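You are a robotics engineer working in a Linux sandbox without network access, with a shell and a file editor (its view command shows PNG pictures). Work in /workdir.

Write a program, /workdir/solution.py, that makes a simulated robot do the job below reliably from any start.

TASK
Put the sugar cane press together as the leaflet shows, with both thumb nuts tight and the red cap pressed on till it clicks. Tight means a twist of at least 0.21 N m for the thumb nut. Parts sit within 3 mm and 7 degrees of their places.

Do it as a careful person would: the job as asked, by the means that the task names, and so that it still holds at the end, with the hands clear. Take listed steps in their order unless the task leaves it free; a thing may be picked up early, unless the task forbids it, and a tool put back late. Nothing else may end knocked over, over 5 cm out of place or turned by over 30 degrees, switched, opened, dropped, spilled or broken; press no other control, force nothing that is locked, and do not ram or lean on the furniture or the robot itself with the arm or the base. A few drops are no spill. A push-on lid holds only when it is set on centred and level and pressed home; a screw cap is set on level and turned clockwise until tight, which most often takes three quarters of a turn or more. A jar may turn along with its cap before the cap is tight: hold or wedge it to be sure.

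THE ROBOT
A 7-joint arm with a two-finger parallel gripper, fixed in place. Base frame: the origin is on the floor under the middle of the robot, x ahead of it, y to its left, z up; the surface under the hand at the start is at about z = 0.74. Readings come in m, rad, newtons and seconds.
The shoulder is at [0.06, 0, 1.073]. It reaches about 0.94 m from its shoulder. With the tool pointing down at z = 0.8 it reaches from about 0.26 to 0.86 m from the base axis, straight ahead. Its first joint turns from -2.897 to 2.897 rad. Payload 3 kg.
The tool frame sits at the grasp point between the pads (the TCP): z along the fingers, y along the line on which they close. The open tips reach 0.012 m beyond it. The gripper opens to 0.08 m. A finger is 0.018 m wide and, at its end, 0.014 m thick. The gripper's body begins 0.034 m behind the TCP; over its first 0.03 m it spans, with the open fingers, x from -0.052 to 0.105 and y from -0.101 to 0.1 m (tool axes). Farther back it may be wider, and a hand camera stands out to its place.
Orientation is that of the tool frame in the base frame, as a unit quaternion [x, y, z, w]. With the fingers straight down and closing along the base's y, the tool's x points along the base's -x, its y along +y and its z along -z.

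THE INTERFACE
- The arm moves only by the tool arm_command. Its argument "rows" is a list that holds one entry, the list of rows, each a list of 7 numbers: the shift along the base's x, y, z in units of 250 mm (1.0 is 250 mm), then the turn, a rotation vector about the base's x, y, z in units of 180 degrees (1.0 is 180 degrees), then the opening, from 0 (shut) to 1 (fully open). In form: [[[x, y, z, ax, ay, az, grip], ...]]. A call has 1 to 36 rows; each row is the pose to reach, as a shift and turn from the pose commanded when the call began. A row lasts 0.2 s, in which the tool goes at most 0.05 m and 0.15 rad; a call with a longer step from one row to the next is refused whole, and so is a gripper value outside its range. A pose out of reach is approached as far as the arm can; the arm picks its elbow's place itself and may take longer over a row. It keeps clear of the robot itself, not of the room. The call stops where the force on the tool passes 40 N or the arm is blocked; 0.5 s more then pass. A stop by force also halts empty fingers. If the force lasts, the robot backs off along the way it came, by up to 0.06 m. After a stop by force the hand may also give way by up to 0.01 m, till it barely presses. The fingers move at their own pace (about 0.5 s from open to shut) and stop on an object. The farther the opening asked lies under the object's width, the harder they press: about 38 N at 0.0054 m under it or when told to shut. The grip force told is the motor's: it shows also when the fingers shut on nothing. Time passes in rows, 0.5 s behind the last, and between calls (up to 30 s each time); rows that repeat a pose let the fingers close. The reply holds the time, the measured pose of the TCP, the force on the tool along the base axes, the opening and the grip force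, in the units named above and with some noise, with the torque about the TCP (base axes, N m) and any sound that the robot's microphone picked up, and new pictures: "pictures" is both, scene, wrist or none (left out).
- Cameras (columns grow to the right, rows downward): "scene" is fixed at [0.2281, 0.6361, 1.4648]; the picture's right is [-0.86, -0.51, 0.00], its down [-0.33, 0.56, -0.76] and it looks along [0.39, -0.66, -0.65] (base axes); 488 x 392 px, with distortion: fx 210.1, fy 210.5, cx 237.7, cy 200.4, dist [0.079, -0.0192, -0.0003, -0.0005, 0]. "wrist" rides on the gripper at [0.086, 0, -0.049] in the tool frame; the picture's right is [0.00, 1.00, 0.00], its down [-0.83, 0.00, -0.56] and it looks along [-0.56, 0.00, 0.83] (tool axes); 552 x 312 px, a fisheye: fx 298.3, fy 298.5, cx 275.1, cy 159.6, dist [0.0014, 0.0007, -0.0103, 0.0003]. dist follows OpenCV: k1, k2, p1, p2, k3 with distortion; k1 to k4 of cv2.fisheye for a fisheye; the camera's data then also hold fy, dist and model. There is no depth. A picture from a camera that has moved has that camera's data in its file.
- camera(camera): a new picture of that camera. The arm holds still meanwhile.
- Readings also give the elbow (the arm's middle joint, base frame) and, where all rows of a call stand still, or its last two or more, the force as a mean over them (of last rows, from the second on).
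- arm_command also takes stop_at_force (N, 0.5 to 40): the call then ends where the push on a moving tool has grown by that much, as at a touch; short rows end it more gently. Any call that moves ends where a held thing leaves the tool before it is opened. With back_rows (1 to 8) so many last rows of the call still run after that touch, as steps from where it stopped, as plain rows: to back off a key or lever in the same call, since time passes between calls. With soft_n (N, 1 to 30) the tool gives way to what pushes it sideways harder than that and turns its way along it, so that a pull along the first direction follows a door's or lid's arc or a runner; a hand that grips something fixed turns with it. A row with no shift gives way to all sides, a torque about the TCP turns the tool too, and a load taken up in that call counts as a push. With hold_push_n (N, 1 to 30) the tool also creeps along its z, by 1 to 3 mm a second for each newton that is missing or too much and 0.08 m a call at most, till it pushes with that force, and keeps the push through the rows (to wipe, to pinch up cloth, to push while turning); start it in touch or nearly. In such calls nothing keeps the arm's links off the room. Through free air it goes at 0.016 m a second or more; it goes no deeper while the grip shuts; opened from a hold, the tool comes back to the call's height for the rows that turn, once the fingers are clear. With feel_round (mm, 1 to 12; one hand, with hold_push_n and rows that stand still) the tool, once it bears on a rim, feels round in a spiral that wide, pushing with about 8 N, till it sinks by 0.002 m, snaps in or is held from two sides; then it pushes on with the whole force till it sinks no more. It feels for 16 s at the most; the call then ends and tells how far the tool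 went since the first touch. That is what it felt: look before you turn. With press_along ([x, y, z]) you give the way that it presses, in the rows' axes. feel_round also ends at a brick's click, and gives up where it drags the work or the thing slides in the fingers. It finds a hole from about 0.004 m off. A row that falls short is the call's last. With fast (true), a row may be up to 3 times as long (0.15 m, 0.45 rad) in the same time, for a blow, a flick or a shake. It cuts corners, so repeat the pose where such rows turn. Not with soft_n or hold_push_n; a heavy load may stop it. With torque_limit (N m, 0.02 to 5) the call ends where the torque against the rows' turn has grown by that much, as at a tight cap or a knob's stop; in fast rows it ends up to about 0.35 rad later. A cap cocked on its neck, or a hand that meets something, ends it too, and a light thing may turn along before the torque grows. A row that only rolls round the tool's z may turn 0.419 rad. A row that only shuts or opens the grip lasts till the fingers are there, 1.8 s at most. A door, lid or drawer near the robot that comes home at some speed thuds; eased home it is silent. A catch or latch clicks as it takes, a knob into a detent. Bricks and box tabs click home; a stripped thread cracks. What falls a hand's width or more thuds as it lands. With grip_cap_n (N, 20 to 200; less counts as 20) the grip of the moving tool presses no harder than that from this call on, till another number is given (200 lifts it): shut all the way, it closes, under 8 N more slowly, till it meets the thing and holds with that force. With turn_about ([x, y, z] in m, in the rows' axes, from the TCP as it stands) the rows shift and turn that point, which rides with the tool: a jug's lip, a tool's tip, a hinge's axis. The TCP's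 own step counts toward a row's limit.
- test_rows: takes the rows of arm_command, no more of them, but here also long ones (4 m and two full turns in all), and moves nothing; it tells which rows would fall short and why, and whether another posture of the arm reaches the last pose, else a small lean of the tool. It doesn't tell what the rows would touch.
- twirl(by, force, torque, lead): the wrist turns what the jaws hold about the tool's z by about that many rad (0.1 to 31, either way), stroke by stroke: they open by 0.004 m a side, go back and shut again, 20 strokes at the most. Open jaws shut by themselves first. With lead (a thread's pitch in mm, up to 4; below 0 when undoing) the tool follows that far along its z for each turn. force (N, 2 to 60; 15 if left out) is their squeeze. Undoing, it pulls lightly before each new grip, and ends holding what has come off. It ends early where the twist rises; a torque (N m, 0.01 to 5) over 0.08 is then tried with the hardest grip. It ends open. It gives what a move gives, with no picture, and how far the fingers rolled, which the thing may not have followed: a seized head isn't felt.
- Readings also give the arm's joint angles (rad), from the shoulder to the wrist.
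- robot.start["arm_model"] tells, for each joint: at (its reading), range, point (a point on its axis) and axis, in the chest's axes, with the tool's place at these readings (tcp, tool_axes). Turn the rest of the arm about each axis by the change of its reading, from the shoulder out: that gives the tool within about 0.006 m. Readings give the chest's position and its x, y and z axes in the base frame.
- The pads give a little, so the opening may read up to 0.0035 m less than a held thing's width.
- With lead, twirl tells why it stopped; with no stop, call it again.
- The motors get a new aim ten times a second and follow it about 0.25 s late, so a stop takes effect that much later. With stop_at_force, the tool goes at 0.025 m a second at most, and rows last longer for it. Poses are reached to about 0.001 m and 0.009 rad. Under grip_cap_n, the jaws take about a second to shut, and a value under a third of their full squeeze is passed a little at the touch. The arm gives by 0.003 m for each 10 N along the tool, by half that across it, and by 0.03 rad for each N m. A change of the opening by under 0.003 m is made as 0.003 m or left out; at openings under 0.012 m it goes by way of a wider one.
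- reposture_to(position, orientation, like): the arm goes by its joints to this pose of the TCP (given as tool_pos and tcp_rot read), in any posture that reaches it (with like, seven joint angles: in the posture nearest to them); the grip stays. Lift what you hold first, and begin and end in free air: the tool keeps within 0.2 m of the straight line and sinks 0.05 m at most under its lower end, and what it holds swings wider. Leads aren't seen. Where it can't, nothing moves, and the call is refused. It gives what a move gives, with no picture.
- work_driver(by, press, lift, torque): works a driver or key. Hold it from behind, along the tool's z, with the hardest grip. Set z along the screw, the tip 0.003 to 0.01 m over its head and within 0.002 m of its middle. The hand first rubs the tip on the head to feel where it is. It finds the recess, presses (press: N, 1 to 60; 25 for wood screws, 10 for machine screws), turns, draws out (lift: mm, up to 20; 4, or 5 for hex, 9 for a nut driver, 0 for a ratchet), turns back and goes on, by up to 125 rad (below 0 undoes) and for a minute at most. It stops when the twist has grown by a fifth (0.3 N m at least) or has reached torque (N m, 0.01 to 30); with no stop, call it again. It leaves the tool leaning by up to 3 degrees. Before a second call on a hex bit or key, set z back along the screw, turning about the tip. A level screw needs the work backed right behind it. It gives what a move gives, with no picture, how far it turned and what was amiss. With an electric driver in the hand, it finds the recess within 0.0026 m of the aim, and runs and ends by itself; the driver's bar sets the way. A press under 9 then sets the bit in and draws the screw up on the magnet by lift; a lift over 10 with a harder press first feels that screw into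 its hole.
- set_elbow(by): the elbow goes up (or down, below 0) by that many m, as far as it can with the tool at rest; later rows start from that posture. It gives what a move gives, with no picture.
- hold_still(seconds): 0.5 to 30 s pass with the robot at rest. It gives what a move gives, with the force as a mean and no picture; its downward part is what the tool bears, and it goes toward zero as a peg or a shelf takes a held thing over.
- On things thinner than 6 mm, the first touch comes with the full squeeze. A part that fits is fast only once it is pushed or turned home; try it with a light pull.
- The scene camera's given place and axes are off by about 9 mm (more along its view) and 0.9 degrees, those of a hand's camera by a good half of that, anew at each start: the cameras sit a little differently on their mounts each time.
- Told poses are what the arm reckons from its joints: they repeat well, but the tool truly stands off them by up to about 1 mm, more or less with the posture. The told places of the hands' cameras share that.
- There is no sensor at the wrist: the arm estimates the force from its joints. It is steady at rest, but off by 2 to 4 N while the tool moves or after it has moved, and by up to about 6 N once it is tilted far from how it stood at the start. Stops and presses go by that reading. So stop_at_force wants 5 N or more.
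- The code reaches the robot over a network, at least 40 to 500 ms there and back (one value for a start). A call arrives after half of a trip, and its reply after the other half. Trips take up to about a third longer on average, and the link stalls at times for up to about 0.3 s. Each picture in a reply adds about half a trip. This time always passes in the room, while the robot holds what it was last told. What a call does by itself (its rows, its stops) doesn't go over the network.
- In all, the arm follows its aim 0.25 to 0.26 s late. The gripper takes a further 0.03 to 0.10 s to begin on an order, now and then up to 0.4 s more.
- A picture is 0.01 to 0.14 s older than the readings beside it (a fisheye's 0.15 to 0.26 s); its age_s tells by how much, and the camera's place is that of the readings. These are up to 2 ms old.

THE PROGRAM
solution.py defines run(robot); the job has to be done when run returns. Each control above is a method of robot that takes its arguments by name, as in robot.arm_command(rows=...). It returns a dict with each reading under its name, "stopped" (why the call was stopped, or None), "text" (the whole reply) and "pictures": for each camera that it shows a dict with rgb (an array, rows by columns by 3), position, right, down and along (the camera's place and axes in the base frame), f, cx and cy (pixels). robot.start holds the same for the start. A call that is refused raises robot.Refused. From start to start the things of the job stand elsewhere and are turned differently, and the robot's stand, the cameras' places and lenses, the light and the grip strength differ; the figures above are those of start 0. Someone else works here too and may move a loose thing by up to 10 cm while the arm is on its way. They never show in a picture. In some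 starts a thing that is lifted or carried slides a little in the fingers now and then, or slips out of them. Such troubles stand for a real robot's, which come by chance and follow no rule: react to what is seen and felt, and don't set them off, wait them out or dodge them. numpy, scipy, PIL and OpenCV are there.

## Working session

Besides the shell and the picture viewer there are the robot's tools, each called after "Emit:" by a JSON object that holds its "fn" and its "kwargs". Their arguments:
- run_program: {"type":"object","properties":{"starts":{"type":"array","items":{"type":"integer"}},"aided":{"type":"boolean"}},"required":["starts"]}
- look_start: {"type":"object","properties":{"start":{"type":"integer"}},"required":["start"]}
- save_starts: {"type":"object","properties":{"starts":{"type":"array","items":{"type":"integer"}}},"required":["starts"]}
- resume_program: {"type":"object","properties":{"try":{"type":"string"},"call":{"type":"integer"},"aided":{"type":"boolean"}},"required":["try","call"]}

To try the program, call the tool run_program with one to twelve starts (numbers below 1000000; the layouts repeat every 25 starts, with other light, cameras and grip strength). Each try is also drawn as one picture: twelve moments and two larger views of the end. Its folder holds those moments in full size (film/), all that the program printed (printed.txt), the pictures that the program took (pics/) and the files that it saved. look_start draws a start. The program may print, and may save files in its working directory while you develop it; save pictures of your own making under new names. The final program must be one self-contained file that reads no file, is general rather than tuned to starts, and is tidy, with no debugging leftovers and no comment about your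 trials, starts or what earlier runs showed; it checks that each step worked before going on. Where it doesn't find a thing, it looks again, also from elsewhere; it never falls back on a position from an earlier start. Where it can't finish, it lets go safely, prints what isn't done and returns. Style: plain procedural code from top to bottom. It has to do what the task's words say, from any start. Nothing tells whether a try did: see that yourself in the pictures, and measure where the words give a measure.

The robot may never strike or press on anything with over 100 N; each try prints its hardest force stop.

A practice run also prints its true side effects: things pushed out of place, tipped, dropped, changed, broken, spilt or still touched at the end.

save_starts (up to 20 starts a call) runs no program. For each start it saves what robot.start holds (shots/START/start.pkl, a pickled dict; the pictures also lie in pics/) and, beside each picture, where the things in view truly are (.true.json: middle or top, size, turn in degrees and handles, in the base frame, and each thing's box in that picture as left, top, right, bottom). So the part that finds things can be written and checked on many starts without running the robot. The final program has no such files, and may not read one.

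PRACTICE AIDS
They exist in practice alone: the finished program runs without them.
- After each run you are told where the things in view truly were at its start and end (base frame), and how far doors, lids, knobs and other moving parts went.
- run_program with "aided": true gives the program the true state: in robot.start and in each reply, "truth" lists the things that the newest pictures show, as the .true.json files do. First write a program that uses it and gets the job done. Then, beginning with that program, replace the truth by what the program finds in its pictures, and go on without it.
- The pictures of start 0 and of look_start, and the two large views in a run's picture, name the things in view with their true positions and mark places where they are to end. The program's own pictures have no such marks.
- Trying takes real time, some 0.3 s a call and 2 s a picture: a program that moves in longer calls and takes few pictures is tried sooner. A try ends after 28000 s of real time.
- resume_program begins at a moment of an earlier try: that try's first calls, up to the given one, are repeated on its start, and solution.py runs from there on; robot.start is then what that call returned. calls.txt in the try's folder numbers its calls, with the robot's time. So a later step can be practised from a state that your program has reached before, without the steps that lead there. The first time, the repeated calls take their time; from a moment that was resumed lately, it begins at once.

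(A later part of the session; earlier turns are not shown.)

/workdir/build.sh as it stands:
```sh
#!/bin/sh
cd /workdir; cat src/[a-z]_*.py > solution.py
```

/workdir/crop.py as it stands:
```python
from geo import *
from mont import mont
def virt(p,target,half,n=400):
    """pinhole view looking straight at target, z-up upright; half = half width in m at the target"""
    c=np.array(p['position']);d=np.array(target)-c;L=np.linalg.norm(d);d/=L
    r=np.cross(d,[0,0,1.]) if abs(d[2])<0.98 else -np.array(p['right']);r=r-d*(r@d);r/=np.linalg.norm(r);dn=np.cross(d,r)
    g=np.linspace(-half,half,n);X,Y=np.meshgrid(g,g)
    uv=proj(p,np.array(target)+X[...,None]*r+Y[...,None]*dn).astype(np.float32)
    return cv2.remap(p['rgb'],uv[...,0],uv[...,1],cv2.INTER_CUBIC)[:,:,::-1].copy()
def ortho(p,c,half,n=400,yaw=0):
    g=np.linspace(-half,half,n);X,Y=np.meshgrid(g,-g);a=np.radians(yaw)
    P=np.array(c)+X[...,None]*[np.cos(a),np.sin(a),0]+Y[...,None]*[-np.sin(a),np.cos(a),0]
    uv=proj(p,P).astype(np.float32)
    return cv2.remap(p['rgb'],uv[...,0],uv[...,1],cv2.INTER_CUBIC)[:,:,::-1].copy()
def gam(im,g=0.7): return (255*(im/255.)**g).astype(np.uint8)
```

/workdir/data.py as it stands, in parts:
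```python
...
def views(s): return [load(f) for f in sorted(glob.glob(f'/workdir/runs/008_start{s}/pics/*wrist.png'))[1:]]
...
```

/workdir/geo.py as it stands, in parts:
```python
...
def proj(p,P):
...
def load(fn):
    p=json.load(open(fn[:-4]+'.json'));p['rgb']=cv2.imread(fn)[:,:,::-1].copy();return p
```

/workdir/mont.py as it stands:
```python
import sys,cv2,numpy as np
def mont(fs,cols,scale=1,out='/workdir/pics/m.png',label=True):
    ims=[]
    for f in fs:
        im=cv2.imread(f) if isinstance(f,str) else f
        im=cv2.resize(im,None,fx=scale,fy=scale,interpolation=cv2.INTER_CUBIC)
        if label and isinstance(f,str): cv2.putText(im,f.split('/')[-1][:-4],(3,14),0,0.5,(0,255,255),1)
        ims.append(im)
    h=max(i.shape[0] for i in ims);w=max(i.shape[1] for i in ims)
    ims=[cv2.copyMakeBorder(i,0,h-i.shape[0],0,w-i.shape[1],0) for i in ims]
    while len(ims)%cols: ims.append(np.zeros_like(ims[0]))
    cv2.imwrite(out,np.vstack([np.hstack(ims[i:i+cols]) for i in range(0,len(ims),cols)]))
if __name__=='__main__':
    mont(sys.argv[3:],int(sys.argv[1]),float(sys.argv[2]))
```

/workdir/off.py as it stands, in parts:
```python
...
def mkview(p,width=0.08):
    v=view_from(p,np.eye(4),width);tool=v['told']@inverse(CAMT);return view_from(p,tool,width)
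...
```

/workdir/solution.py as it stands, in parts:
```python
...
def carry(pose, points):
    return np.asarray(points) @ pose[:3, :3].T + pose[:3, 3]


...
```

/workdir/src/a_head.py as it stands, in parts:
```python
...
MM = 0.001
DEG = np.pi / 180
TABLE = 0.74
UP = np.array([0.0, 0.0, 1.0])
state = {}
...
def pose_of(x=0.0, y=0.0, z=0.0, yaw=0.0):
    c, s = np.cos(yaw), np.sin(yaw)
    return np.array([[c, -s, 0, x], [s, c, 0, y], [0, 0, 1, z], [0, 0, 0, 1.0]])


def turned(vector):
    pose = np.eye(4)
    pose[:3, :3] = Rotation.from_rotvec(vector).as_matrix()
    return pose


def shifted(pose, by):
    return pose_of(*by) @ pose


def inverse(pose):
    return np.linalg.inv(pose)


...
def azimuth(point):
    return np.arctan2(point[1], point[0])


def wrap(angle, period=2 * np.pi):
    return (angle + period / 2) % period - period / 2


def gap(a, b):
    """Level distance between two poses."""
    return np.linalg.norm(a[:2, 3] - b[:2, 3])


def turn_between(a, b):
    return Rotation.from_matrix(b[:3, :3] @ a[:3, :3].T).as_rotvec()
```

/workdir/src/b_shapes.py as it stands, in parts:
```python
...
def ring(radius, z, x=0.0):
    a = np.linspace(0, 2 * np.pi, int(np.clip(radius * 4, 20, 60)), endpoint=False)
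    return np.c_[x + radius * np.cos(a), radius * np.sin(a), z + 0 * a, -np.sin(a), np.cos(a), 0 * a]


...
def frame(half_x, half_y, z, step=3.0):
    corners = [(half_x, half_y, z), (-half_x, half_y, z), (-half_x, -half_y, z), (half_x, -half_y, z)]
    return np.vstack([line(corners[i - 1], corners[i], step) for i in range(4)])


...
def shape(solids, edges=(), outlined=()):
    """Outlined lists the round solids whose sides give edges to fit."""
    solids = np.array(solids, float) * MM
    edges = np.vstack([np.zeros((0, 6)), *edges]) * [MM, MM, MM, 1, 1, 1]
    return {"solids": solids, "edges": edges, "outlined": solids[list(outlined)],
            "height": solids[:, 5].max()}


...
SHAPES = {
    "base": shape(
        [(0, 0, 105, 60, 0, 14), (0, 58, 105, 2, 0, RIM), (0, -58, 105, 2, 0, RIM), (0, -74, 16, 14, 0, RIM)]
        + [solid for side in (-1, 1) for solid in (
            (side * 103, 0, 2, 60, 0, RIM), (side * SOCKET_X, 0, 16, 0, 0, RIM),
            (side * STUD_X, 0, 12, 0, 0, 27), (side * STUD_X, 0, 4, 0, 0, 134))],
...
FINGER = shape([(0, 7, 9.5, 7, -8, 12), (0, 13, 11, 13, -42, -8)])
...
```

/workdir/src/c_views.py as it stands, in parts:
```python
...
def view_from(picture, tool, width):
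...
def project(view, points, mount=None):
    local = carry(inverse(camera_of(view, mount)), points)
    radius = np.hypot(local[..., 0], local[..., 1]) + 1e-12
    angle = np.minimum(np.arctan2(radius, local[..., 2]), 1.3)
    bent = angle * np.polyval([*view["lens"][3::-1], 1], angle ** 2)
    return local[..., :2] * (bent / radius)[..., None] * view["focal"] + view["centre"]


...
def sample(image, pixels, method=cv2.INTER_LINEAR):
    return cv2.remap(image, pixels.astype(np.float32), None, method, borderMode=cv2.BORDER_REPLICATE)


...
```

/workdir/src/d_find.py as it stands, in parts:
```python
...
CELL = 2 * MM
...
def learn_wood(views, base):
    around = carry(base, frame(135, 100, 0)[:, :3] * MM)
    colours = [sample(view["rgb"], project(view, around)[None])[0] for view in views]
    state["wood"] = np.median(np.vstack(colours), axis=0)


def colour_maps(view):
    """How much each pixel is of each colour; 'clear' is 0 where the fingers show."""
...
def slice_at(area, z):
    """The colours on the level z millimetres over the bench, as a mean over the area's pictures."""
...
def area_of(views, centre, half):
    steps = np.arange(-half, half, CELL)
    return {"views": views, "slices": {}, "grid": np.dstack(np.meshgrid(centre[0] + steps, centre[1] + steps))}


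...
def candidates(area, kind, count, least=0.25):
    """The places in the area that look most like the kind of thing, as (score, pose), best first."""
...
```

```bash
cd /workdir; cat src/d_find.py; cat t3.py; cat off.py data.py lib0.py
```

```text
# ---------------------------------------------------------------- finding things by colour
# Colours are logarithms relative to the bench's wood: red over green, green over blue, brightness.

COLOURS = {
    "wood": ((-0.09, 0.09), (-0.13, 0.15), (-9, 9)),
    "green": ((-0.9, -0.38), (-0.27, 0.05), (-9, 0.3)),
    "red": ((0.45, 9), (-9, 0.1), (-9, 9)),
    "brass": ((-0.17, 0.12), (0.22, 9), (-9, 9)),
    "brown": ((0.1, 0.5), (-0.02, 9), (-9, 9)),
    "grey": ((-0.38, -0.08), (-9, -0.15), (-1.0, 9)),
    "black": ((-0.36, 0.2), (-9, 0.15), (-9, -0.7)),
    "steel": ((-0.38, -0.08), (-9, -0.15), (-9, 9)),
}
CELL = 2 * MM


def disc(inner, outer, x=0.0):
    grid = np.mgrid[-outer:outer + 0.1, -outer:outer + 0.1].reshape(2, -1).T
    radius = np.linalg.norm(grid, axis=1)
    return grid[(radius >= inner) & (radius <= outer)] + (x, 0)


def patch(half_x, half_y, x=0.0, y=0.0):
    return np.mgrid[-half_x:half_x + 0.1:1.5, -half_y:half_y + 0.1:1.5].reshape(2, -1).T + (x, y)


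def border(half_x, half_y, x=0.0):
    return np.vstack([frame(half_x + d, half_y + d, 0, 1.5)[:, :2] for d in (0, 2, 4, 6)]) + (x, 0)


def roller_marks(band):
    return [("brown", 32, disc(0, 18), disc(30, 38)), ("brown", 58, disc(0, 18), disc(30, 38)),
            (band, 73, disc(19, 23), None, 4)]


def lying_marks(band):
    return [("brown", 24, patch(20, 17, 46), np.vstack([patch(20, 3, 46, y) for y in (-32, 32)])),
            (band, 36, patch(2, 14, 19), None, 3), (band, 36, patch(2, 14, 73), None, 3)]


# Each mark: colour, height, where it shows, where it does not, and a gain for faint marks.
MARKS = {
    "bush": [("brass", 20, disc(8, 13), disc(18, 26))],
    "short roller": roller_marks("steel"),
    "drive roller": roller_marks("red"),
    "lying short roller": lying_marks("steel"),
    "lying drive roller": lying_marks("red"),
    "sleeve": [("grey", 72, disc(7, 10), np.vstack([disc(14, 19), np.repeat(disc(0, 3), 4, axis=0)]))],
    "plate": [("green", 10, patch(94, 17), border(103, 26))],
    "nut": [("black", 12, disc(0, 13), disc(20, 27)), ("wood", 5, disc(20, 27), None, 2)],
    "gear": [("steel", 12, disc(7, 21), disc(32, 40)), ("steel", 12, disc(17, 21), None)],
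    "crank": [("green", 8, np.vstack([disc(5, 11), patch(26, 6, 38)]), border(50, 18, 34), 1.3),
              ("brown", 40, disc(0, 7, 85), disc(18, 24, 85), 1.3)],
    "cap": [("red", 11, disc(0, 9), disc(16, 22))],
    "holder": [("wood", 26, np.vstack([disc(10, 30, x) for x in (-40, 40)]), None)]
              + [("black", 26, disc(0, 3, x), disc(10, 14, x), 1.5) for x in (-40, 40)],
    "leaflet": [("grey", 3, patch(205, 12, 0, -74), patch(205, 8, 0, -102)),
                ("grey", 3, patch(205, 12, 0, -74), np.vstack([patch(12, 8, x, -80) for x in (-234, 234)]))],
}
TURN_STEPS = {"plate": (180, 5), "crank": (360, 5), "holder": (180, 4), "leaflet": (360, 3),
              "lying short roller": (360, 7.5), "lying drive roller": (360, 7.5)}


def learn_wood(views, base):
    around = carry(base, frame(135, 100, 0)[:, :3] * MM)
    colours = [sample(view["rgb"], project(view, around)[None])[0] for view in views]
    state["wood"] = np.median(np.vstack(colours), axis=0)


def colour_maps(view):
    """How much each pixel is of each colour; 'clear' is 0 where the fingers show."""
    if "colours" not in view:
        red, green, blue = np.moveaxis(np.log((view["rgb"] + 4) / (state["wood"] + 4)), -1, 0)
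        clear = np.zeros(red.shape, np.float32)
        clear[2:-2, 2:-2] = 1
        corners = np.vstack([frame(13, 16, z, 8)[:, :3] + (0, y, 0) for z, y in ((14, 13), (-20, 15))]) * MM
        for _, finger in view["fingers"]:
            cv2.fillConvexPoly(clear, cv2.convexHull(project(view, carry(finger, corners)).astype(np.int32)), 0)
        view["colours"] = {"clear": clear}
        for name, limits in COLOURS.items():
            inside = [np.minimum(value - low, high - value) for value, (low, high) in zip((red - green, green - blue, green), limits)]
            view["colours"][name] = (np.clip(0.5 + np.min(inside, axis=0) / 0.08, 0, 1) * clear).astype(np.float32)
    return view["colours"]


def slice_at(area, z):
    """The colours on the level z millimetres over the bench, as a mean over the area's pictures."""
    if z not in area["slices"]:
        points = np.dstack([area["grid"], np.full(area["grid"].shape[:2], TABLE + z * MM)])
        sums = {}
        for view in area["views"]:
            pixels = project(view, points).astype(np.float32)
            for name, image in colour_maps(view).items():
                sums[name] = sums.get(name, 0) + sample(image, pixels)
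        area["slices"][z] = {name: total / np.maximum(sums["clear"], 0.5) for name, total in sums.items()}
    return area["slices"][z]


def area_of(views, centre, half):
    steps = np.arange(-half, half, CELL)
    return {"views": views, "slices": {}, "grid": np.dstack(np.meshgrid(centre[0] + steps, centre[1] + steps))}


def stencil(inside, outside, yaw):
    groups = [(inside, 1.0)] + ([] if outside is None else [(outside, -1.0)])
    reach = int(max(np.linalg.norm(points, axis=1).max() for points, _ in groups) * MM / CELL) + 2
    kernel = np.zeros((2 * reach + 1, 2 * reach + 1), np.float32)
    for points, sign in groups:
        cells = np.rint(points @ pose_of(yaw=yaw)[:2, :2].T * MM / CELL).astype(int) + reach
        np.add.at(kernel, (cells[:, 1], cells[:, 0]), sign / len(points))
    return kernel


def candidates(area, kind, count, least=0.25):
    """The places in the area that look most like the kind of thing, as (score, pose), best first."""
    span, step = TURN_STEPS.get(kind, (1, 1))
    best = np.full(area["grid"].shape[:2], -1.0, np.float32)
    turn = np.zeros_like(best)
    for yaw in np.arange(0, span, step) * DEG:
        scores = [cv2.filter2D(slice_at(area, z)[colour], -1, stencil(inside, outside, yaw),
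                               borderType=cv2.BORDER_CONSTANT) * (gain[0] if gain else 1)
                  for colour, z, inside, outside, *gain in MARKS[kind]]
        score = 0.7 * np.minimum(np.min(scores, axis=0), 1) + 0.3 * np.mean(np.minimum(scores, 1), axis=0)
        turn[score > best] = yaw
        best = np.maximum(best, score)
    best[np.linalg.norm(area["grid"], axis=2) > 1.05] = -1
    found = []
    while len(found) < count and best.max() > least:
        row, column = np.unravel_index(best.argmax(), best.shape)
        found.append((float(best[row, column]), pose_of(*area["grid"][row, column], TABLE, turn[row, column])))
        cv2.circle(best, (int(column), int(row)), int(0.026 / CELL), -1, -1)
    return found

from off import *
from t2 import LEAF,HOLD
cal=pickle.load(open('cal.pkl','rb'));R={}
for st in data.ST:
    V=[mkview(p) for p in data.views(st)];state['mount'],b=cal[st];learn_wood(V[-4:],b);t0=time.time()
    T=list(map(tpose,data.truth(st)))
    for k,d in(('holder',HOLD),('leaflet',LEAF)):
        x,y,a=d[st%25];T=[t for t in T if t[0]!=k]+[(k,pose_of(x,y,TABLE,a*DEG))]
    A=area_of(V,b[:2,3],0.66)
    for k in MARKS:
        tr=[P for n,P in T if n==k]
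        if 'lying' in k: tr=[P@pose_of(0,0,0) for P in tr]
        C=candidates(A,k,len(tr)+2,0.0);r=R.setdefault(k,([],[],[]))
        hit=0
        for sc,P in C:
            d=min([gap(P,q) for q in tr]+[9])
            if d<(0.07 if 'lying' in k else 0.02): r[0].append((round(sc,2),st,round(d*1000)));hit+=1
            else:
                n=min(T,key=lambda t:gap(t[1],P));r[1].append((round(sc,2),st,n[0],round(gap(n[1],P)*1000)))
        if hit<len(tr): r[2].append(st)
    print(st,round(time.time()-t0,1),end='; ')
print()
for k,r in R.items(): print(k,'TRUE low',sorted(r[0])[:4],'maxd',max([x[2] for x in r[0]]+[0]),'\n     FALSE',sorted(r[1])[::-1][:5],'missed',r[2])
import sys,time,pickle,importlib
import solution as s
from solution import *
import data,geo
from mont import mont
from crop import gam
CAMT=np.eye(4);CAMT[:3]=np.array([[0,1,0],[-0.8269,0,-0.5623],[-0.5623,0,0.8269],[0.086,0,-0.049]]).T
def mkview(p,width=0.08):
    v=view_from(p,np.eye(4),width);tool=v['told']@inverse(CAMT);return view_from(p,tool,width)
NAME={'cane press base':'base','brass bush':'bush','spacer sleeve':'sleeve','gear wheel':'gear','top plate':'plate','thumb nut':'nut','spindle cap':'cap','roller holder':'holder'}
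def tpose(t):
    k=NAME.get(t['name'],t['name']);y=t['yaw']*DEG;P=pose_of(*t['centre'][:2],TABLE,y)
    if k=='base': P=P@pose_of(y=.014)
    if k=='crank': P=P@pose_of(-.041)
    if t['tilt']: k='lying '+k
    return k,P
def draw(v,items,scale=3,half=None,others=()):
    im=cv2.resize(gam(np.clip(v['rgb'],0,255).astype(np.uint8))[:,:,::-1],None,fx=scale,fy=scale,interpolation=cv2.INTER_CUBIC);allp=[]
    for form,pose in items:
        e=edges_seen(form,pose,camera_of(v)[:3,3],[*v['fingers'],*others]);u=project(v,carry(pose,e[:,:3]));allp.append(u)
        for q in u: cv2.circle(im,tuple(np.round((q+.5)*scale-.5).astype(int)),0,(0,255,255),1)
    if half:
        u=np.vstack(allp);c=(u.min(0)+u.max(0))/2*scale if len(u) else np.array([0.,0]);im=cv2.getRectSubPix(im,(2*half,2*half),tuple(map(float,c)))
    return im
import glob,json,numpy as np
from geo import *
ST=[25,26,29,30,33,35,37,39,41,46,47,49]
def views(s): return [load(f) for f in sorted(glob.glob(f'/workdir/runs/008_start{s}/pics/*wrist.png'))[1:]]
def truth(s): return json.load(open(f'/workdir/shots/{s%25}/pics/000_scene.true.json'))['things']
import numpy as np, cv2
from scipy.spatial.transform import Rotation as Rot
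S={}
def upd(r):
    S['r']=r; S['p']=np.array(r['tool_pos']); S['R']=Rot.from_quat(r['tcp_rot']); return r
def ori(yaw,pitch=0):
    # yaw: heading of the camera's look (deg); pitch>0: the fingers lean outward
    return Rot.from_euler('z',yaw,degrees=True)*Rot.from_euler('y',-pitch,degrees=True)*Rot.from_quat([0,1,0,0])
def goto(robot,p,R=None,g=None,step=0.045,pics=None,**kw):
    if g is not None: S['g']=g
    R=S['R'] if R is None else R
    d=np.array(p)-S['p']; w=(R*S['R'].inv()).as_rotvec()
    n=int(max(1,np.ceil(np.linalg.norm(d)/step),np.ceil(np.linalg.norm(w)/0.14)))
    rows=[[*(d*i/n/0.25),*(w*i/n/np.pi),S['g']] for i in range(1,n+1)]
    if pics: kw['pictures']=pics
    r=upd(robot.arm_command(rows=[[[float(x) for x in q] for q in rows]],**kw))
    return r
CAM=np.array([0.086,0,-0.049]); LOOK=np.array([-0.5623,0,0.8269])
def view(robot,target,dist,yaw,pitch):
    R=ori(yaw,pitch); p=np.array(target)-R.apply(LOOK)*dist-R.apply(CAM)
    r=goto(robot,p,R)
    r=robot.camera(camera='wrist')
    print('view',np.round(target,3),dist,yaw,pitch,'->',np.round(p,3),S['p'],S['r']['stopped'])
    return r
```

```bash
kill -- -$(cat /tmp/bash_jobs.1000/fc4d42877fa7/pid); sleep 1; cd /workdir; cat t2.py | head -30; cat > prof.py <<'E'
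from off import *
import cProfile,pstats
cal=pickle.load(open('cal.pkl','rb'))
st=25
V=[mkview(p) for p in data.views(st)];state['mount'],b=cal[st];learn_wood(V[-4:],b)
A=area_of(V,b[:2,3],0.66)
t=time.time();slice_at(A,20);print(time.time()-t)
t=time.time();slice_at(A,21);print(time.time()-t)
t=time.time();candidates(A,'bush',2);print(time.time()-t)
t=time.time();candidates(A,'plate',2);print(time.time()-t)
E
python3 prof.py
```

```text
from off import *
cal=pickle.load(open('cal.pkl','rb'));D={}
LEAF={0:(.939,.03,-90),1:(.713,.685,-45),4:(.937,.086,-88),5:(.815,-.504,-135),8:(.973,.231,-89),10:(.747,-.587,-134),12:(.94,.119,-90),14:(.939,.056,-88),16:(.939,.03,-90),21:(.939,.13,-90),22:(.939,.03,-90),24:(.942,.049,-91)}
HOLD={0:(.716,.244,-67),1:(.428,.704,-45),4:(.75,.295,-90),5:(.845,-.216,-135),8:(.8,.445,-90),10:(.774,-.287,-135),12:(.75,.295,-90),14:(.75,.295,-90),16:(.75,.245,-90),22:(.75,.245,-90),21:(.75,.345,-90),24:(.762,.239,-80)}
if __name__=='__main__':
  PR={'base':frame(50,35,14)[:,:3],'plate':frame(90,13,12)[:,:3],'crank':line((20,0,7),(60,0,7))[:,:3],'gear':ring(16,12)[:,:3],'nut':ring(10,15)[:,:3],'cap':ring(6,15)[:,:3],'bush':ring(10.5,21)[:,:3],'sleeve':ring(8.5,72)[:,:3],'short roller':ring(12,40)[:,:3],'drive roller':ring(12,40)[:,:3]}
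  for st in data.ST:
    V=[mkview(p) for p in data.views(st)];state['mount'],b=cal[st]
    ring0=carry(b,frame(135,100,0)[:,:3]*MM)
    wood=np.median(np.vstack([sample(v['rgb'],project(v,ring0)[None])[0] for v in V[-4:]]),0);print(np.round(wood),end='')
    def add(k,P):
        for v in V:
            u=project(v,P);ok=within(v,u)&(u[:,1]<235)
            if ok.any():
                l=np.log((sample(v['rgb'],u[ok][None])[0]+4)/(wood+4));D.setdefault(k,[]).append(np.c_[l[:,0]-l[:,1],l[:,1]-l[:,2],l[:,1]])
    for k,P in map(tpose,data.truth(st)):
        if k in PR: add(k,carry(P,PR[k]*MM))
        if k=='crank': add('handle',carry(P,line((85,0,25),(85,0,50))[:,:3]*MM))
        if k=='base': add('socket',carry(P,ring(12.5,25,24)[:,:3]*MM))
        if k in('nut','gear'): add('wood near',carry(P,ring(24 if k=='nut' else 38,0)[:,:3]*MM))
        if 'roller' in k and 'lying' not in k: add(k+' top',carry(P,ring(14,76)[:,:3]*MM))
    x,y,a=HOLD[st%25];add('holder',carry(pose_of(x,y,TABLE,a*DEG),frame(60,25,26)[:,:3]*MM))
    x,y,a=LEAF[st%25];L=pose_of(x,y,TABLE,a*DEG);add('leaf',carry(L,frame(150,30,130)[:,:3]*MM));add('wood far',carry(L,frame(500,100,0,10)[:,:3]*MM+[0,-.55,0]))
  print()
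  for k,v in D.items():
    v=np.vstack(v);print(f'{k:18s}',*[np.round(np.percentile(v[:,i],[3,15,50,85,97]),2) for i in range(3)])
2.837132453918457
2.137688636779785
0.04367423057556152
4.606359958648682
```

View /workdir/start0/pics/000_scene.png

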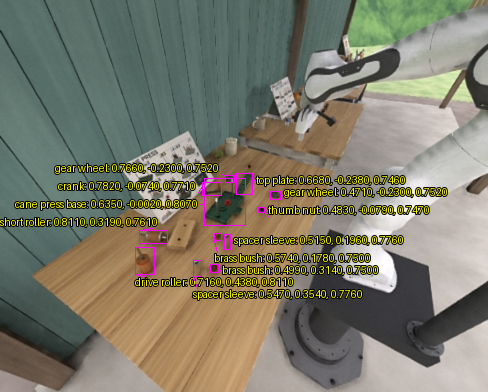

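```bash
cd /workdir; python3 - <<'E'
p='src/d_find.py';t=open(p).read()
a=t.index('def slice_at');b=t.index('def stencil')
t=t[:a]+'''def slice_at(area, z, colour):
    """A colour on the level z millimetres over the bench, as a mean over the area's pictures."""
    if (z, colour) not in area["slices"]:
        coarse = cv2.resize(area["grid"], None, fx=0.2, fy=0.2)
        points = np.dstack([coarse, np.full(coarse.shape[:2], TABLE + z * MM)])
        total = seen = 0
        for view in area["views"]:
            pixels = cv2.resize(project(view, points).astype(np.float32), area["grid"].shape[1::-1])
            total = total + sample(colour_maps(view)[colour], pixels)
            seen = seen + sample(colour_maps(view)["clear"], pixels)
        area["slices"][z, colour] = total / np.maximum(seen, 0.5)
    return area["slices"][z, colour]


def area_of(views, centre, half):
    steps = CELL * np.arange(-5 * (half // (5 * CELL)), 5 * (half // (5 * CELL)))
    return {"views": views, "slices": {}, "grid": np.dstack(np.meshgrid(centre[0] + steps, centre[1] + steps))}


'''+t[b:]
t=t.replace("slice_at(area, z)[colour]","slice_at(area, z, colour)")
open(p,'w').write(t)
E
./build.sh; sed -i 's/slice_at(A,20)/slice_at(A,20,"brass")/; s/slice_at(A,21)/slice_at(A,21,"green")/' prof.py; python3 prof.py; (python3 -u t3.py > t3.out 2>&1 &) 
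```

```text
0.5959675312042236
0.23342370986938477
0.06879162788391113
1.973851203918457
```

```bash
cd /workdir; python3 - <<'E'
import pickle,json,numpy as np
s=pickle.load(open('shots/0/start.pkl','rb'))
print(s.keys());print(s['arm_model']);print(s['text'][:1500])
for L in range(25):
    T=json.load(open(f'shots/{L}/pics/000_scene.true.json'))['things']
    print(L,[(t['name'][:5],round(t['centre'][2],3),t['tilt']) for t in T if 'roller' in t['name'] and 'holder' not in t['name']],end=' | ')
print(T[0])
E
cat t3.out
```

```text
dict_keys(['stopped', 'text', 't', 'tool_pos', 'tcp_rot', 'contact_force', 'torque', 'gripper_width', 'grasp_force', 'joint angles', 'elbow', 'chest position', 'chest axes', 'pictures', 'arm_model'])
{'at': [-0.11956, -0.43598, -0.49026, 2.39896, -0.21974, 1.14337, -0.47735], 'range': [[-2.86234, 2.86234], [-1.72788, 1.72788], [-2.86234, 2.86234], [0.10472, 3.03687], [-2.86234, 2.86234], [-0.57596, 3.12414], [-3.64774, 2.07694]], 'point': [[0.06, 0.0, 0.0], [0.06, 0.0, 0.0], [-0.0725, 0.0159, 0.2864], [-0.0116, -0.0305, 0.3172], [0.32, -0.2223, 0.2307], [0.32, -0.2223, 0.2307], [0.3981, -0.2626, 0.1236]], 'axis': [[0.0, 0.0, 1.0], [0.1192, 0.9929, 0.0], [-0.4194, 0.0504, 0.9064], [0.5289, 0.825, 0.1989], [0.8079, -0.4177, -0.4157], [0.4595, 0.8882, 0.0006], [-0.0009, 0.0011, -1.0]], 'slides': [False, False, False, False, False, False, False], 'tcp': [0.398, -0.2625, 0.0236], 'tool_axes': [[-1.0, 0.0002, 0.0009], [0.0002, 1.0, 0.0011], [-0.0009, 0.0011, -1.0]]}
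t: 0.0
tool_pos: [0.398, -0.2626, 1.0965]
tcp_rot: [0.0, 1.0, 0.001, -0.001]
contact_force: [0.0, 0.0, 0.0]
torque: [0.0, 0.0, 0.0]
gripper_width: 0.0799
grasp_force: 0.0
joint angles: [-0.119, -0.436, -0.49, 2.398, -0.22, 1.143, -0.476]
elbow: [-0.0118, -0.0311, 1.3901]
chest position: [-0.0001, -0.0002, 1.073]
chest axes: [[1.0, 0.0, 0.0], [0.0, 1.0, 0.0], [0.0, 0.0, 1.0]]
0 [('short', 0.761, 90), ('drive', 0.811, 0)] | 1 [('short', 0.798, 0), ('drive', 0.811, 0)] | 2 [('short', 0.798, 0), ('drive', 0.811, 0)] | 3 [('short', 0.798, 0), ('drive', 0.811, 0)] | 4 [('short', 0.798, 0), ('drive', 0.811, 0)] | 5 [('short', 0.798, 0), ('drive', 0.811, 0)] | 6 [('short', 0.798, 0), ('drive', 0.811, 0)] | 7 [('short', 0.798, 0), ('drive', 0.811, 0)] | 8 [('short', 0.798, 0), ('drive', 0.811, 0)] | 9 [('short', 0.798, 0), ('drive', 0.811, 0)] | 10 [('short', 0.798, 0), ('drive', 0.811, 0)] | 11 [('short', 0.798, 0), ('drive', 0.811, 0)] | 12 [('short', 0.798, 0), ('drive', 0.811, 0)] | 13 [('short', 0.798, 0), ('drive', 0.811, 0)] | 14 [('short', 0.798, 0), ('drive', 0.811, 0)] | 15 [('short', 0.798, 0), ('drive', 0.811, 0)] | 16 [('short', 0.798, 0), ('drive', 0.811, 0)] | 17 [('short', 0.798, 0), ('drive', 0.811, 0)] | 18 [('short', 0.798, 0), ('drive', 0.811, 0)] | 19 [('short', 0.798, 0), ('drive', 0.811, 0)] | 20 [('short', 0.798, 0), ('drive', 0.811, 0)] | 21 [('short', 0.798, 0), ('drive', 0.811, 0)] | 22 [('short', 0.798, 0), ('drive', 0.811, 0)] | 23 [('short', 0.798, 0), ('drive', 0.811, 0)] | 24 [('short', 0.798, 0), ('drive', 0.761, 90)] | {'name': 'cane press base', 'centre': [0.672, 0.001, 0.807], 'size': [0.21, 0.148, 0.134], 'yaw': -33.0, 'tilt': 0, 'foot_top_z': [0.74, 0.874], 'box': [160, 180, 224, 232]}
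25 33.3; 26 24.1; 29 27.9; 
```

```bash
cd /workdir; cat t3.out; cat build.sh; ls runs; ls runs/007_start3 runs/007_start3/pics | head -70 | tr '\n' ' '; python3 - <<'E'
import json
print(json.load(open('/workdir/runs/007_start3/pics/039_scene.json')))
E
```

```text
25 33.3; 26 24.1; 29 27.9; 30 32.0; 33 29.8; #!/bin/sh
cd /workdir; cat src/[a-z]_*.py > solution.py
002_start1
004_start0
005_start0
006_start10
006_start3
007_start3
008_start25
008_start26
008_start29
008_start30
008_start33
008_start35
008_start37
008_start39
008_start41
008_start46
008_start47
008_start49
runs/007_start3: calls.txt film film.png pics printed.txt solution.py  runs/007_start3/pics: 000_scene.json 000_scene.png 000_wrist.json 000_wrist.png 001_wrist.json 001_wrist.png 002_wrist.json 002_wrist.png 004_wrist.json 004_wrist.png 006_wrist.json 006_wrist.png 008_wrist.json 008_wrist.png 009_wrist.json 009_wrist.png 012_wrist.json 012_wrist.png 013_wrist.json 013_wrist.png 015_wrist.json 015_wrist.png 017_wrist.json 017_wrist.png 019_wrist.json 019_wrist.png 020_wrist.json 020_wrist.png 023_wrist.json 023_wrist.png 025_wrist.json 025_wrist.png 027_wrist.json 027_wrist.png 028_wrist.json 028_wrist.png 031_wrist.json 031_wrist.png 032_wrist.json 032_wrist.png 034_wrist.json 034_wrist.png 036_wrist.json 036_wrist.png 039_scene.json 039_scene.png 039_wrist.json 039_wrist.png 040_scene.json 040_scene.png 040_wrist.json 040_wrist.png 041_scene.json 041_scene.png 041_wrist.json 041_wrist.png 042_scene.json 042_scene.png 042_wrist.json 042_wrist.png 043_scene.json {'position': [0.3998, 0.4915, 1.3089], 'right': [-0.9997, 0.0262, 0.0], 'down': [0.0196, 0.749, -0.6623], 'along': [-0.0174, -0.662, -0.7493], 'f': 163.8, 'cx': 237.7, 'cy': 200.4, 'fy': 164.2, 'dist': [0.079, -0.0192, -0.0003, -0.0005, 0], 'model':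 'radial', 'age_s': 0.02}
```

```bash
cd /workdir; cat runs/007_start3/solution.py | tail -22; cat geo.py | head -40; cat > hv.py <<'E'
from off import *
import geo
B=[(-21,21,-101,101,-64,-34),(-28,28,-101,101,-100,-64),(-53,-20,-16,16,-95,-36),(68,105,-14,14,-70,-34),(20,70,-6,6,-100,-55)]
ims=[]
for k in range(39,45):
    s_=geo.load(f'runs/007_start3/pics/0{k}_scene.png');w=geo.load(f'runs/007_start3/pics/0{k}_wrist.png');T=mkview(w)['tool']
    c=geo.proj(s_,carry(T,np.array([[0.01,0,-.06]])))[0];S=5
    im=cv2.resize(gam(s_['rgb'])[:,:,::-1],None,fx=S,fy=S,interpolation=cv2.INTER_CUBIC)
    for b in B:
        C=np.array([[x,y,z] for x in b[:2] for y in b[2:4] for z in b[4:]])*MM
        for i in range(8):
            for j in range(i):
                if bin(i^j).count('1')==1:
                    u=geo.proj(s_,carry(T,np.linspace(C[i],C[j],12)))
                    for q in u: cv2.circle(im,tuple(np.round((q+.5)*S-.5).astype(int)),0,(0,255,255),2)
    ims.append(cv2.getRectSubPix(im,(520,460),tuple(map(float,c*S))))
mont(ims,3,1)
E
python3 hv.py
```

```text
    R=ori(yaw,pitch); p=np.array(target)-R.apply(LOOK)*dist-R.apply(CAM)
    r=goto(robot,p,R)
    r=robot.camera(camera='wrist')
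    print('view',np.round(target,3),dist,yaw,pitch,'->',np.round(p,3),S['p'],S['r']['stopped'])
    return r
def run(robot):
    upd(robot.start); S['g']=1
    t=np.array([0.636,0.136-0.0,0.76]); t=np.array([0.65,0.15,0.76])
    for dist,yaw,pitch in [(0.28,13,-25),(0.3,13,15),(0.28,-45,0),(0.28,-90,-10),(0.28,-140,-10),(0.28,-60,-30),(0.28,60,-10),(0.3,103,10),(0.28,150,-15),(0.26,103,-30)]:
        R=ori(yaw,pitch); p=np.array(t)-R.apply(LOOK)*dist-R.apply(CAM)
        r=goto(robot,p,R,pics='wrist'); a=r['pictures']['wrist']
        b=robot.camera(camera='wrist')['pictures']['wrist']
        r2=robot.hold_still(seconds=0.5)
        print(np.round(p,4),r['tool_pos'],r2['tool_pos'],a['position'],b['position'],a['age_s'],r['joint angles'],r["joints allow a turn about the tool's z of"])
        upd(r2)
    sc=robot.start['pictures']['scene']
    goto(robot,[0.55,0.15,1.05],ori(20,0))
    p=sc['position']+sc['along']*0.25+[0,0,-0.04]
    print(sc['along'])
    az=np.degrees(np.arctan2(sc['along'][1],sc['along'][0]))
    for y,g in ((az+90,1),(az+135,1),(az+180,1),(az+180,0.3),(az+45,0.3),(az,0.3)):
        goto(robot,p,ori(y,0),g=g,pics='both');print(y,S['p'])
import numpy as np, cv2, json, pickle
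def rays(p,uv):
    uv=np.asarray(uv,float).reshape(-1,1,2)
    K=np.array([[p['f'],0,p['cx']],[0,p.get('fy',p['f']),p['cy']],[0,0,1.]])
    if p['model']=='fisheye':
        x=(uv[:,0,0]-p['cx'])/p['f'];y=(uv[:,0,1]-p['cy'])/p['fy']
        td=np.hypot(x,y)+1e-12;t=td.copy();k=p['dist']
        for i in range(8): t=td/(1+k[0]*t**2+k[1]*t**4+k[2]*t**6+k[3]*t**8)
        d=np.c_[x/td*np.sin(t),y/td*np.sin(t),np.cos(t)]
    else:
        n=cv2.undistortPoints(uv,K,np.array(p['dist'],float))[:,0];d=np.c_[n,np.ones(len(n))]
    R=np.array([p['right'],p['down'],p['along']]);d=d@R
    return d/np.linalg.norm(d,axis=1)[:,None]
def onz(p,uv,z):
    d=rays(p,uv);c=np.array(p['position']);return c+d*((z-c[2])/d[:,2])[:,None]
def proj(p,P):
    P=np.asarray(P,float);sh=P.shape[:-1]
    R=np.array([p['right'],p['down'],p['along']]);q=(P.reshape(-1,3)-np.array(p['position']))@R.T
    k=p['dist']
    if p['model']=='fisheye':
        r=np.hypot(q[:,0],q[:,1])+1e-12;t=np.arctan2(r,q[:,2]);td=t*(1+k[0]*t**2+k[1]*t**4+k[2]*t**6+k[3]*t**8)
        x=q[:,0]/r*td;y=q[:,1]/r*td
    else:
        x=q[:,0]/q[:,2];y=q[:,1]/q[:,2];r2=x*x+y*y;s=1+k[0]*r2+k[1]*r2*r2+k[4]*r2**3
        x,y=x*s+2*k[2]*x*y+k[3]*(r2+2*x*x),y*s+k[2]*(r2+2*y*y)+2*k[3]*x*y
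    return np.stack([x*p['f']+p['cx'],y*p['fy']+p['cy']],-1).reshape(*sh,2)
def load(fn):
    p=json.load(open(fn[:-4]+'.json'));p['rgb']=cv2.imread(fn)[:,:,::-1].copy();return p
```

View /workdir/pics/m.png

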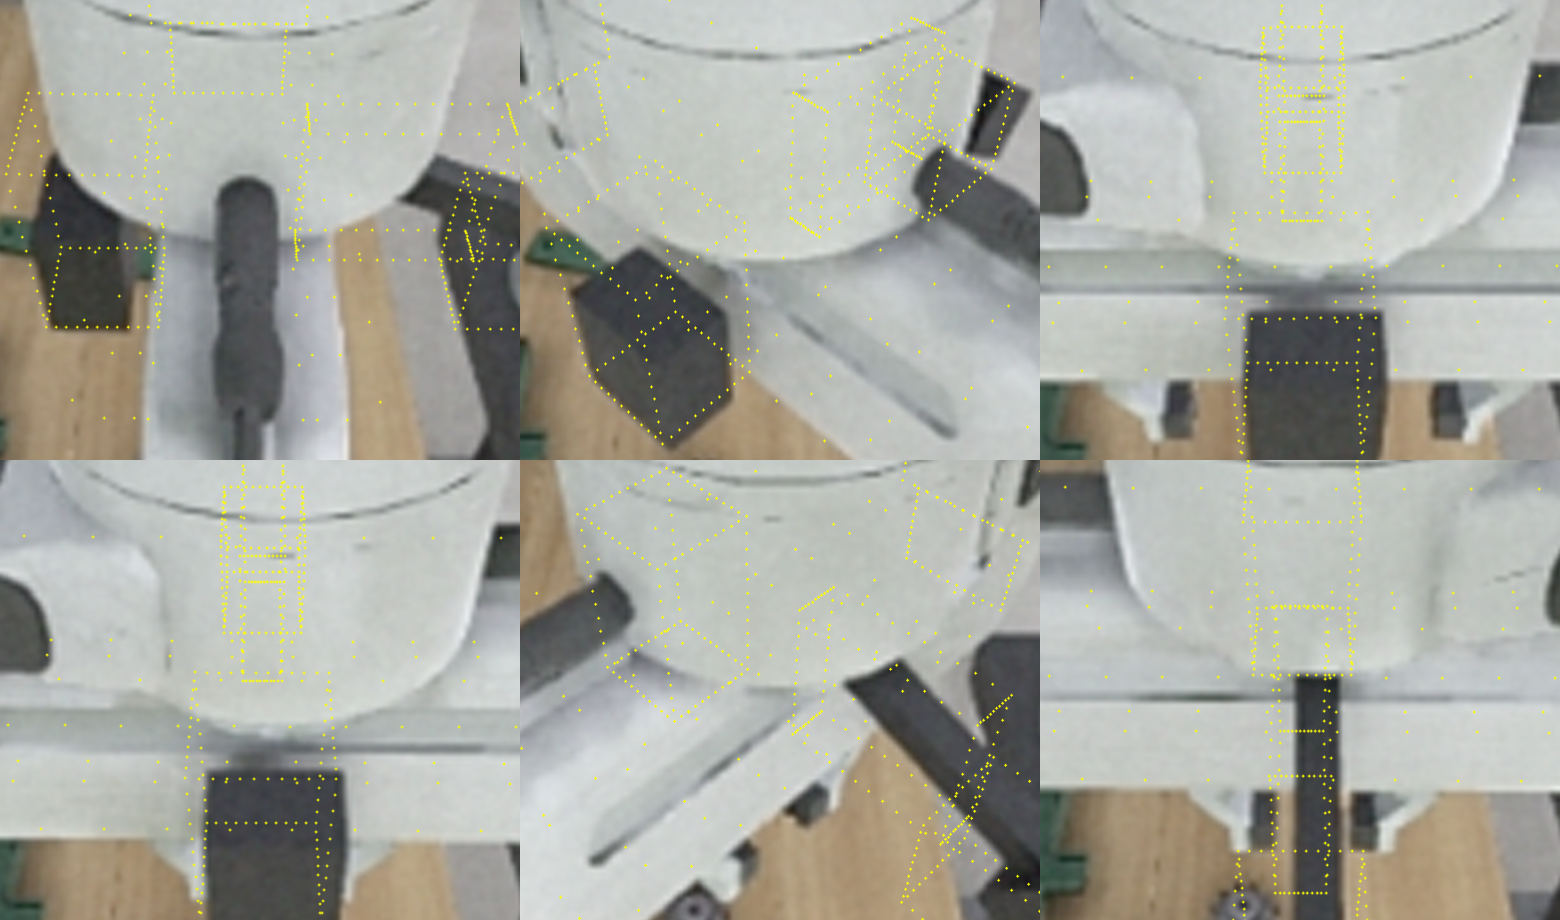

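```bash
cd /workdir; cat > src/e_motion.py <<'E'

# ---------------------------------------------------------------- the arm's reach and the room it needs

class Trouble(Exception):
    """A step did not work out."""


OPEN = 0.08
REACH = 0.717
# Boxes as least and greatest x, y, z in millimetres: the hand in the tool's axes, the arm at its wrist.
HAND = np.array([(-21, -101, -64, 21, 101, -34), (-29, -101, -104, 29, 101, -64),
                 (-53, -16, -95, -20, 16, -34), (68, -15, -72, 105, 15, -34),
                 (45, -7, -95, 70, 7, -55), (20, -7, -115, 45, 7, -75), (-48, -66, -160, 48, 66, -104)]) * MM
WRIST = np.array([(-50, -82, -58, 135, 82, 55)]) * MM
FOREARM = np.array([(-300, -120, -56, 55, 120, 90)]) * MM


def hand_at(point, heading, lean=0.0):
    """Fingers down, leaning toward the heading, which is the way the hand camera looks."""
    return pose_of(*point, heading) @ turned((0, np.pi - lean, 0))


def heading_of(tool):
    return np.arctan2(-tool[0, 1], tool[1, 1])


def roll_of(tool):
    """How far the last joint is from the middle of its range."""
    return wrap(heading_of(tool) - azimuth(tool[:3, 3] - state["shoulder"]) - 45 * DEG)


def wrist_of(tool):
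    """The wrist's frame: x toward the hand's axis, z back along it."""
    axis = tool[:3, 2]
    flange = tool[:3, 3] - 0.207 * axis
    outward = (flange - state["shoulder"]) * (1, 1, 0)
    outward -= axis * (outward @ axis)
    outward /= np.linalg.norm(outward)
    wrist = np.eye(4)
    wrist[:3] = np.c_[outward, np.cross(outward, axis), -axis, flange - 0.088 * outward]
    return wrist


def spare_reach(tool):
    return REACH - np.linalg.norm(wrist_of(tool)[:3, 3] - state["shoulder"])


def spare_roll(tool):
    return 160 * DEG - abs(roll_of(tool)) - 0.3 * np.arccos(np.clip(-tool[2, 2], -1, 1))


def within_reach(tool):
    """The pose, drawn toward the robot as far as its reach asks."""
    while spare_reach(tool) < 0 and tool[2, 3] < 1.5:
        inward = (state["shoulder"] - tool[:3, 3]) * (1, 1, 0)
        tool = shifted(tool, inward / np.linalg.norm(inward) * 2 * MM)
    return tool


def boxes_of(form):
    x, y, half_x, half_y, bottom, top = form["solids"].T
    half_y = np.where(half_y > 0, half_y, half_x)
    return np.c_[x - half_x, y - half_y, bottom, x + half_x, y + half_y, top]


def skin_of(form):
    """Points all over a shape's sides and top."""
    if "skin" not in form:
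        points = []
        for x, y, half_x, half_y, bottom, top in form["solids"]:
            step = 6 * MM if half_x < 0.15 else 15 * MM
            rim = frame(half_x, half_y, 0, step)[:, :3] if half_y else ring(half_x, 0)[:, :3]
            levels = np.linspace(top, bottom, int((top - bottom) / step) + 1)
            points += [rim + (x, y, z) for z in levels] + [rim * scale + (x, y, top) for scale in (0.3, 0.65)]
        form["skin"] = np.vstack(points)
    return form["skin"]


def obstacles(but=None):
    return np.vstack([carry(thing["pose"], skin_of(SHAPES[thing["kind"]]))
                      for thing in state["things"] if thing is not but] + [state["clutter"]])


def box_gap(boxes, pose, points):
    """The least distance from the boxes to the points, up to 60 mm."""
    local = carry(inverse(pose), points)
    near = ((local > boxes[:, :3].min(0) - 0.06) & (local < boxes[:, 3:].max(0) + 0.06)).all(1)
    local = local[near, None]
    outside = np.maximum(np.maximum(boxes[:, :3] - local, local - boxes[:, 3:]), 0)
    return np.sqrt((outside ** 2).sum(2).min(initial=0.06 ** 2))


def lowest(boxes, pose):
    """The height of the boxes' lowest corner over the bench."""
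    return pose[2, 3] - TABLE + np.minimum(boxes[:, :3] * pose[2, :3], boxes[:, 3:] * pose[2, :3]).sum(1).min()


def finger_boxes(opening):
    return boxes_of(FINGER) + np.array([0, opening / 2, 0] * 2)


def finger_room(tool, opening, points):
    return min(box_gap(finger_boxes(opening), tool @ pose_of(yaw=turn), points) for turn in (0, np.pi))


def body_room(tool, points):
    """The room that the hand's body and the arm have, from the points and from the bench."""
    wrist = wrist_of(tool)
    way = wrist[:3, 3] - state["shoulder"]
    forearm = pose_of(*wrist[:3, 3], azimuth(way)) @ turned((0, -np.arcsin(way[2] / np.linalg.norm(way)), 0))
    return min(min(box_gap(boxes, pose, points), lowest(boxes, pose))
               for boxes, pose in ((HAND, tool), (WRIST, wrist), (FOREARM, forearm)))


# ---------------------------------------------------------------- moving

def note(reply):
    tool = pose_of(*reply["tool_pos"])
    tool[:3, :3] = Rotation.from_quat(reply["tcp_rot"]).as_matrix()
    state.update(tool=tool, width=reply["gripper_width"], force=np.array(reply["contact_force"]))
    return reply


def send(poses, **options):
    now = state["tool"]
    rows = [[*(pose[:3, 3] - now[:3, 3]) / 0.25, *turn_between(now, pose) / np.pi, state["grip"] / OPEN]
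            for pose in poses]
    return note(state["robot"].arm_command(rows=[np.array(rows).tolist()], **options))


def between(a, b, step=0.04, turn_step=0.125):
    """Poses on the straight way from a to b."""
    shift, turn = b[:3, 3] - a[:3, 3], turn_between(a, b)
    count = int(max(np.linalg.norm(shift) / step, np.linalg.norm(turn) / turn_step)) + 1
    poses = [turned(turn * k / count) @ a for k in range(1, count + 1)]
    for k, pose in enumerate(poses, 1):
        pose[:3, 3] = a[:3, 3] + shift * k / count
    return poses


def glide(path, step=0.04, **options):
    """Goes through the poses; returns why it was stopped, or None."""
    rows = [row for a, b in zip([state["tool"], *path], path) for row in between(a, b, step)]
    for first in range(0, len(rows), 22):
        reply = send(rows[first:first + 22], **options)
        if reply["stopped"]:
            return reply["stopped"]
    return None


def move(*path, step=0.04, **options):
    """A move through free air."""
    stopped = glide(path, step, **options)
    if stopped or np.linalg.norm(state["tool"][:3, 3] - path[-1][:3, 3]) > 8 * MM:
        raise Trouble(f"a move fell short ({stopped})")


def rest(**options):
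    return send([state["tool"]] * 2, **options)


def settle(goal):
    """Comes to the pose as closely as the arm can."""
    move(goal, goal, step=0.015)
    for _ in range(3):
        if (np.linalg.norm(goal[:3, 3] - state["tool"][:3, 3]) < 0.25 * MM
                and np.linalg.norm(turn_between(state["tool"], goal)) < 0.004):
            break
        move(goal, goal)


def set_grip(opening):
    state["grip"] = min(opening, OPEN)
    rest()


def look():
    reply = rest(pictures="wrist")
    return view_from(reply["pictures"]["wrist"], state["tool"], state["width"])


def sweep(a, b):
    """Poses from a to b that go round the robot and turn the hand through the side that it can."""
    def polar(tool):
        way = tool[:3, 3] - state["shoulder"]
        return np.array([np.hypot(*way[:2]), azimuth(way), way[2], roll_of(tool),
                         *turn_between(np.eye(4), inverse(hand_at((0, 0, 0), heading_of(tool))) @ tool)])

    start, change = polar(a), polar(b) - polar(a)
    count = int(max(np.linalg.norm(change[:3] * (1, start[0] + max(change[0], 0), 1)) / 0.038,
                    np.hypot(change[1] + change[3], np.linalg.norm(change[4:])) / 0.12)) + 1
    poses = []
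    for k in range(1, count + 1):
        radius, angle, z, roll, *tilt = start + change * k / count
        point = state["shoulder"] + (radius * np.cos(angle), radius * np.sin(angle), z)
        poses.append(hand_at(point, angle + roll + 45 * DEG) @ turned(tilt))
    return poses


def travel(goal, over=0.16):
    """Goes up, across and down to the goal, at the least height that clears everything."""
    start, held = state["tool"], state["held"]
    points = obstacles(held)
    load = [(finger_boxes(state["grip"]), pose_of(yaw=turn)) for turn in (0, np.pi)]
    if held:
        load.append((boxes_of(SHAPES[held["kind"]]), held["in hand"]))

    def room(tool):
        return min(body_room(tool, points), *(box_gap(boxes, tool @ place, points) for boxes, place in load))

    def raised(tool, height):
        rise = max(0.0, height - min(lowest(boxes, tool @ place) for boxes, place in load))
        return [within_reach(pose) for pose in between(tool, shifted(tool, UP * rise))] if rise else []

    needed = min(0.02, 0.9 * room(start), 0.9 * room(goal))
    for height in np.arange(over if gap(start, goal) > 0.12 else 0, 0.5, 0.02):
        up, down = [start, *raised(start, height)], [goal, *raised(goal, height)]
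        across = [within_reach(pose) for pose in sweep(up[-1], down[-1])]
        if all(room(pose) >= needed for pose in across):
            break
    move(*up[1:], *across[:-1], *down[::-1])
E
cat t3.out
```

```text
25 33.3; 26 24.1; 29 27.9; 30 32.0; 33 29.8; 35 36.1; 37 34.9; 
```

```bash
cd /workdir; sleep 100; cat t3.out
```

```text
25 33.3; 26 24.1; 29 27.9; 30 32.0; 33 29.8; 35 36.1; 37 34.9; 39 31.6; 41 36.5; 46 39.3; 
```

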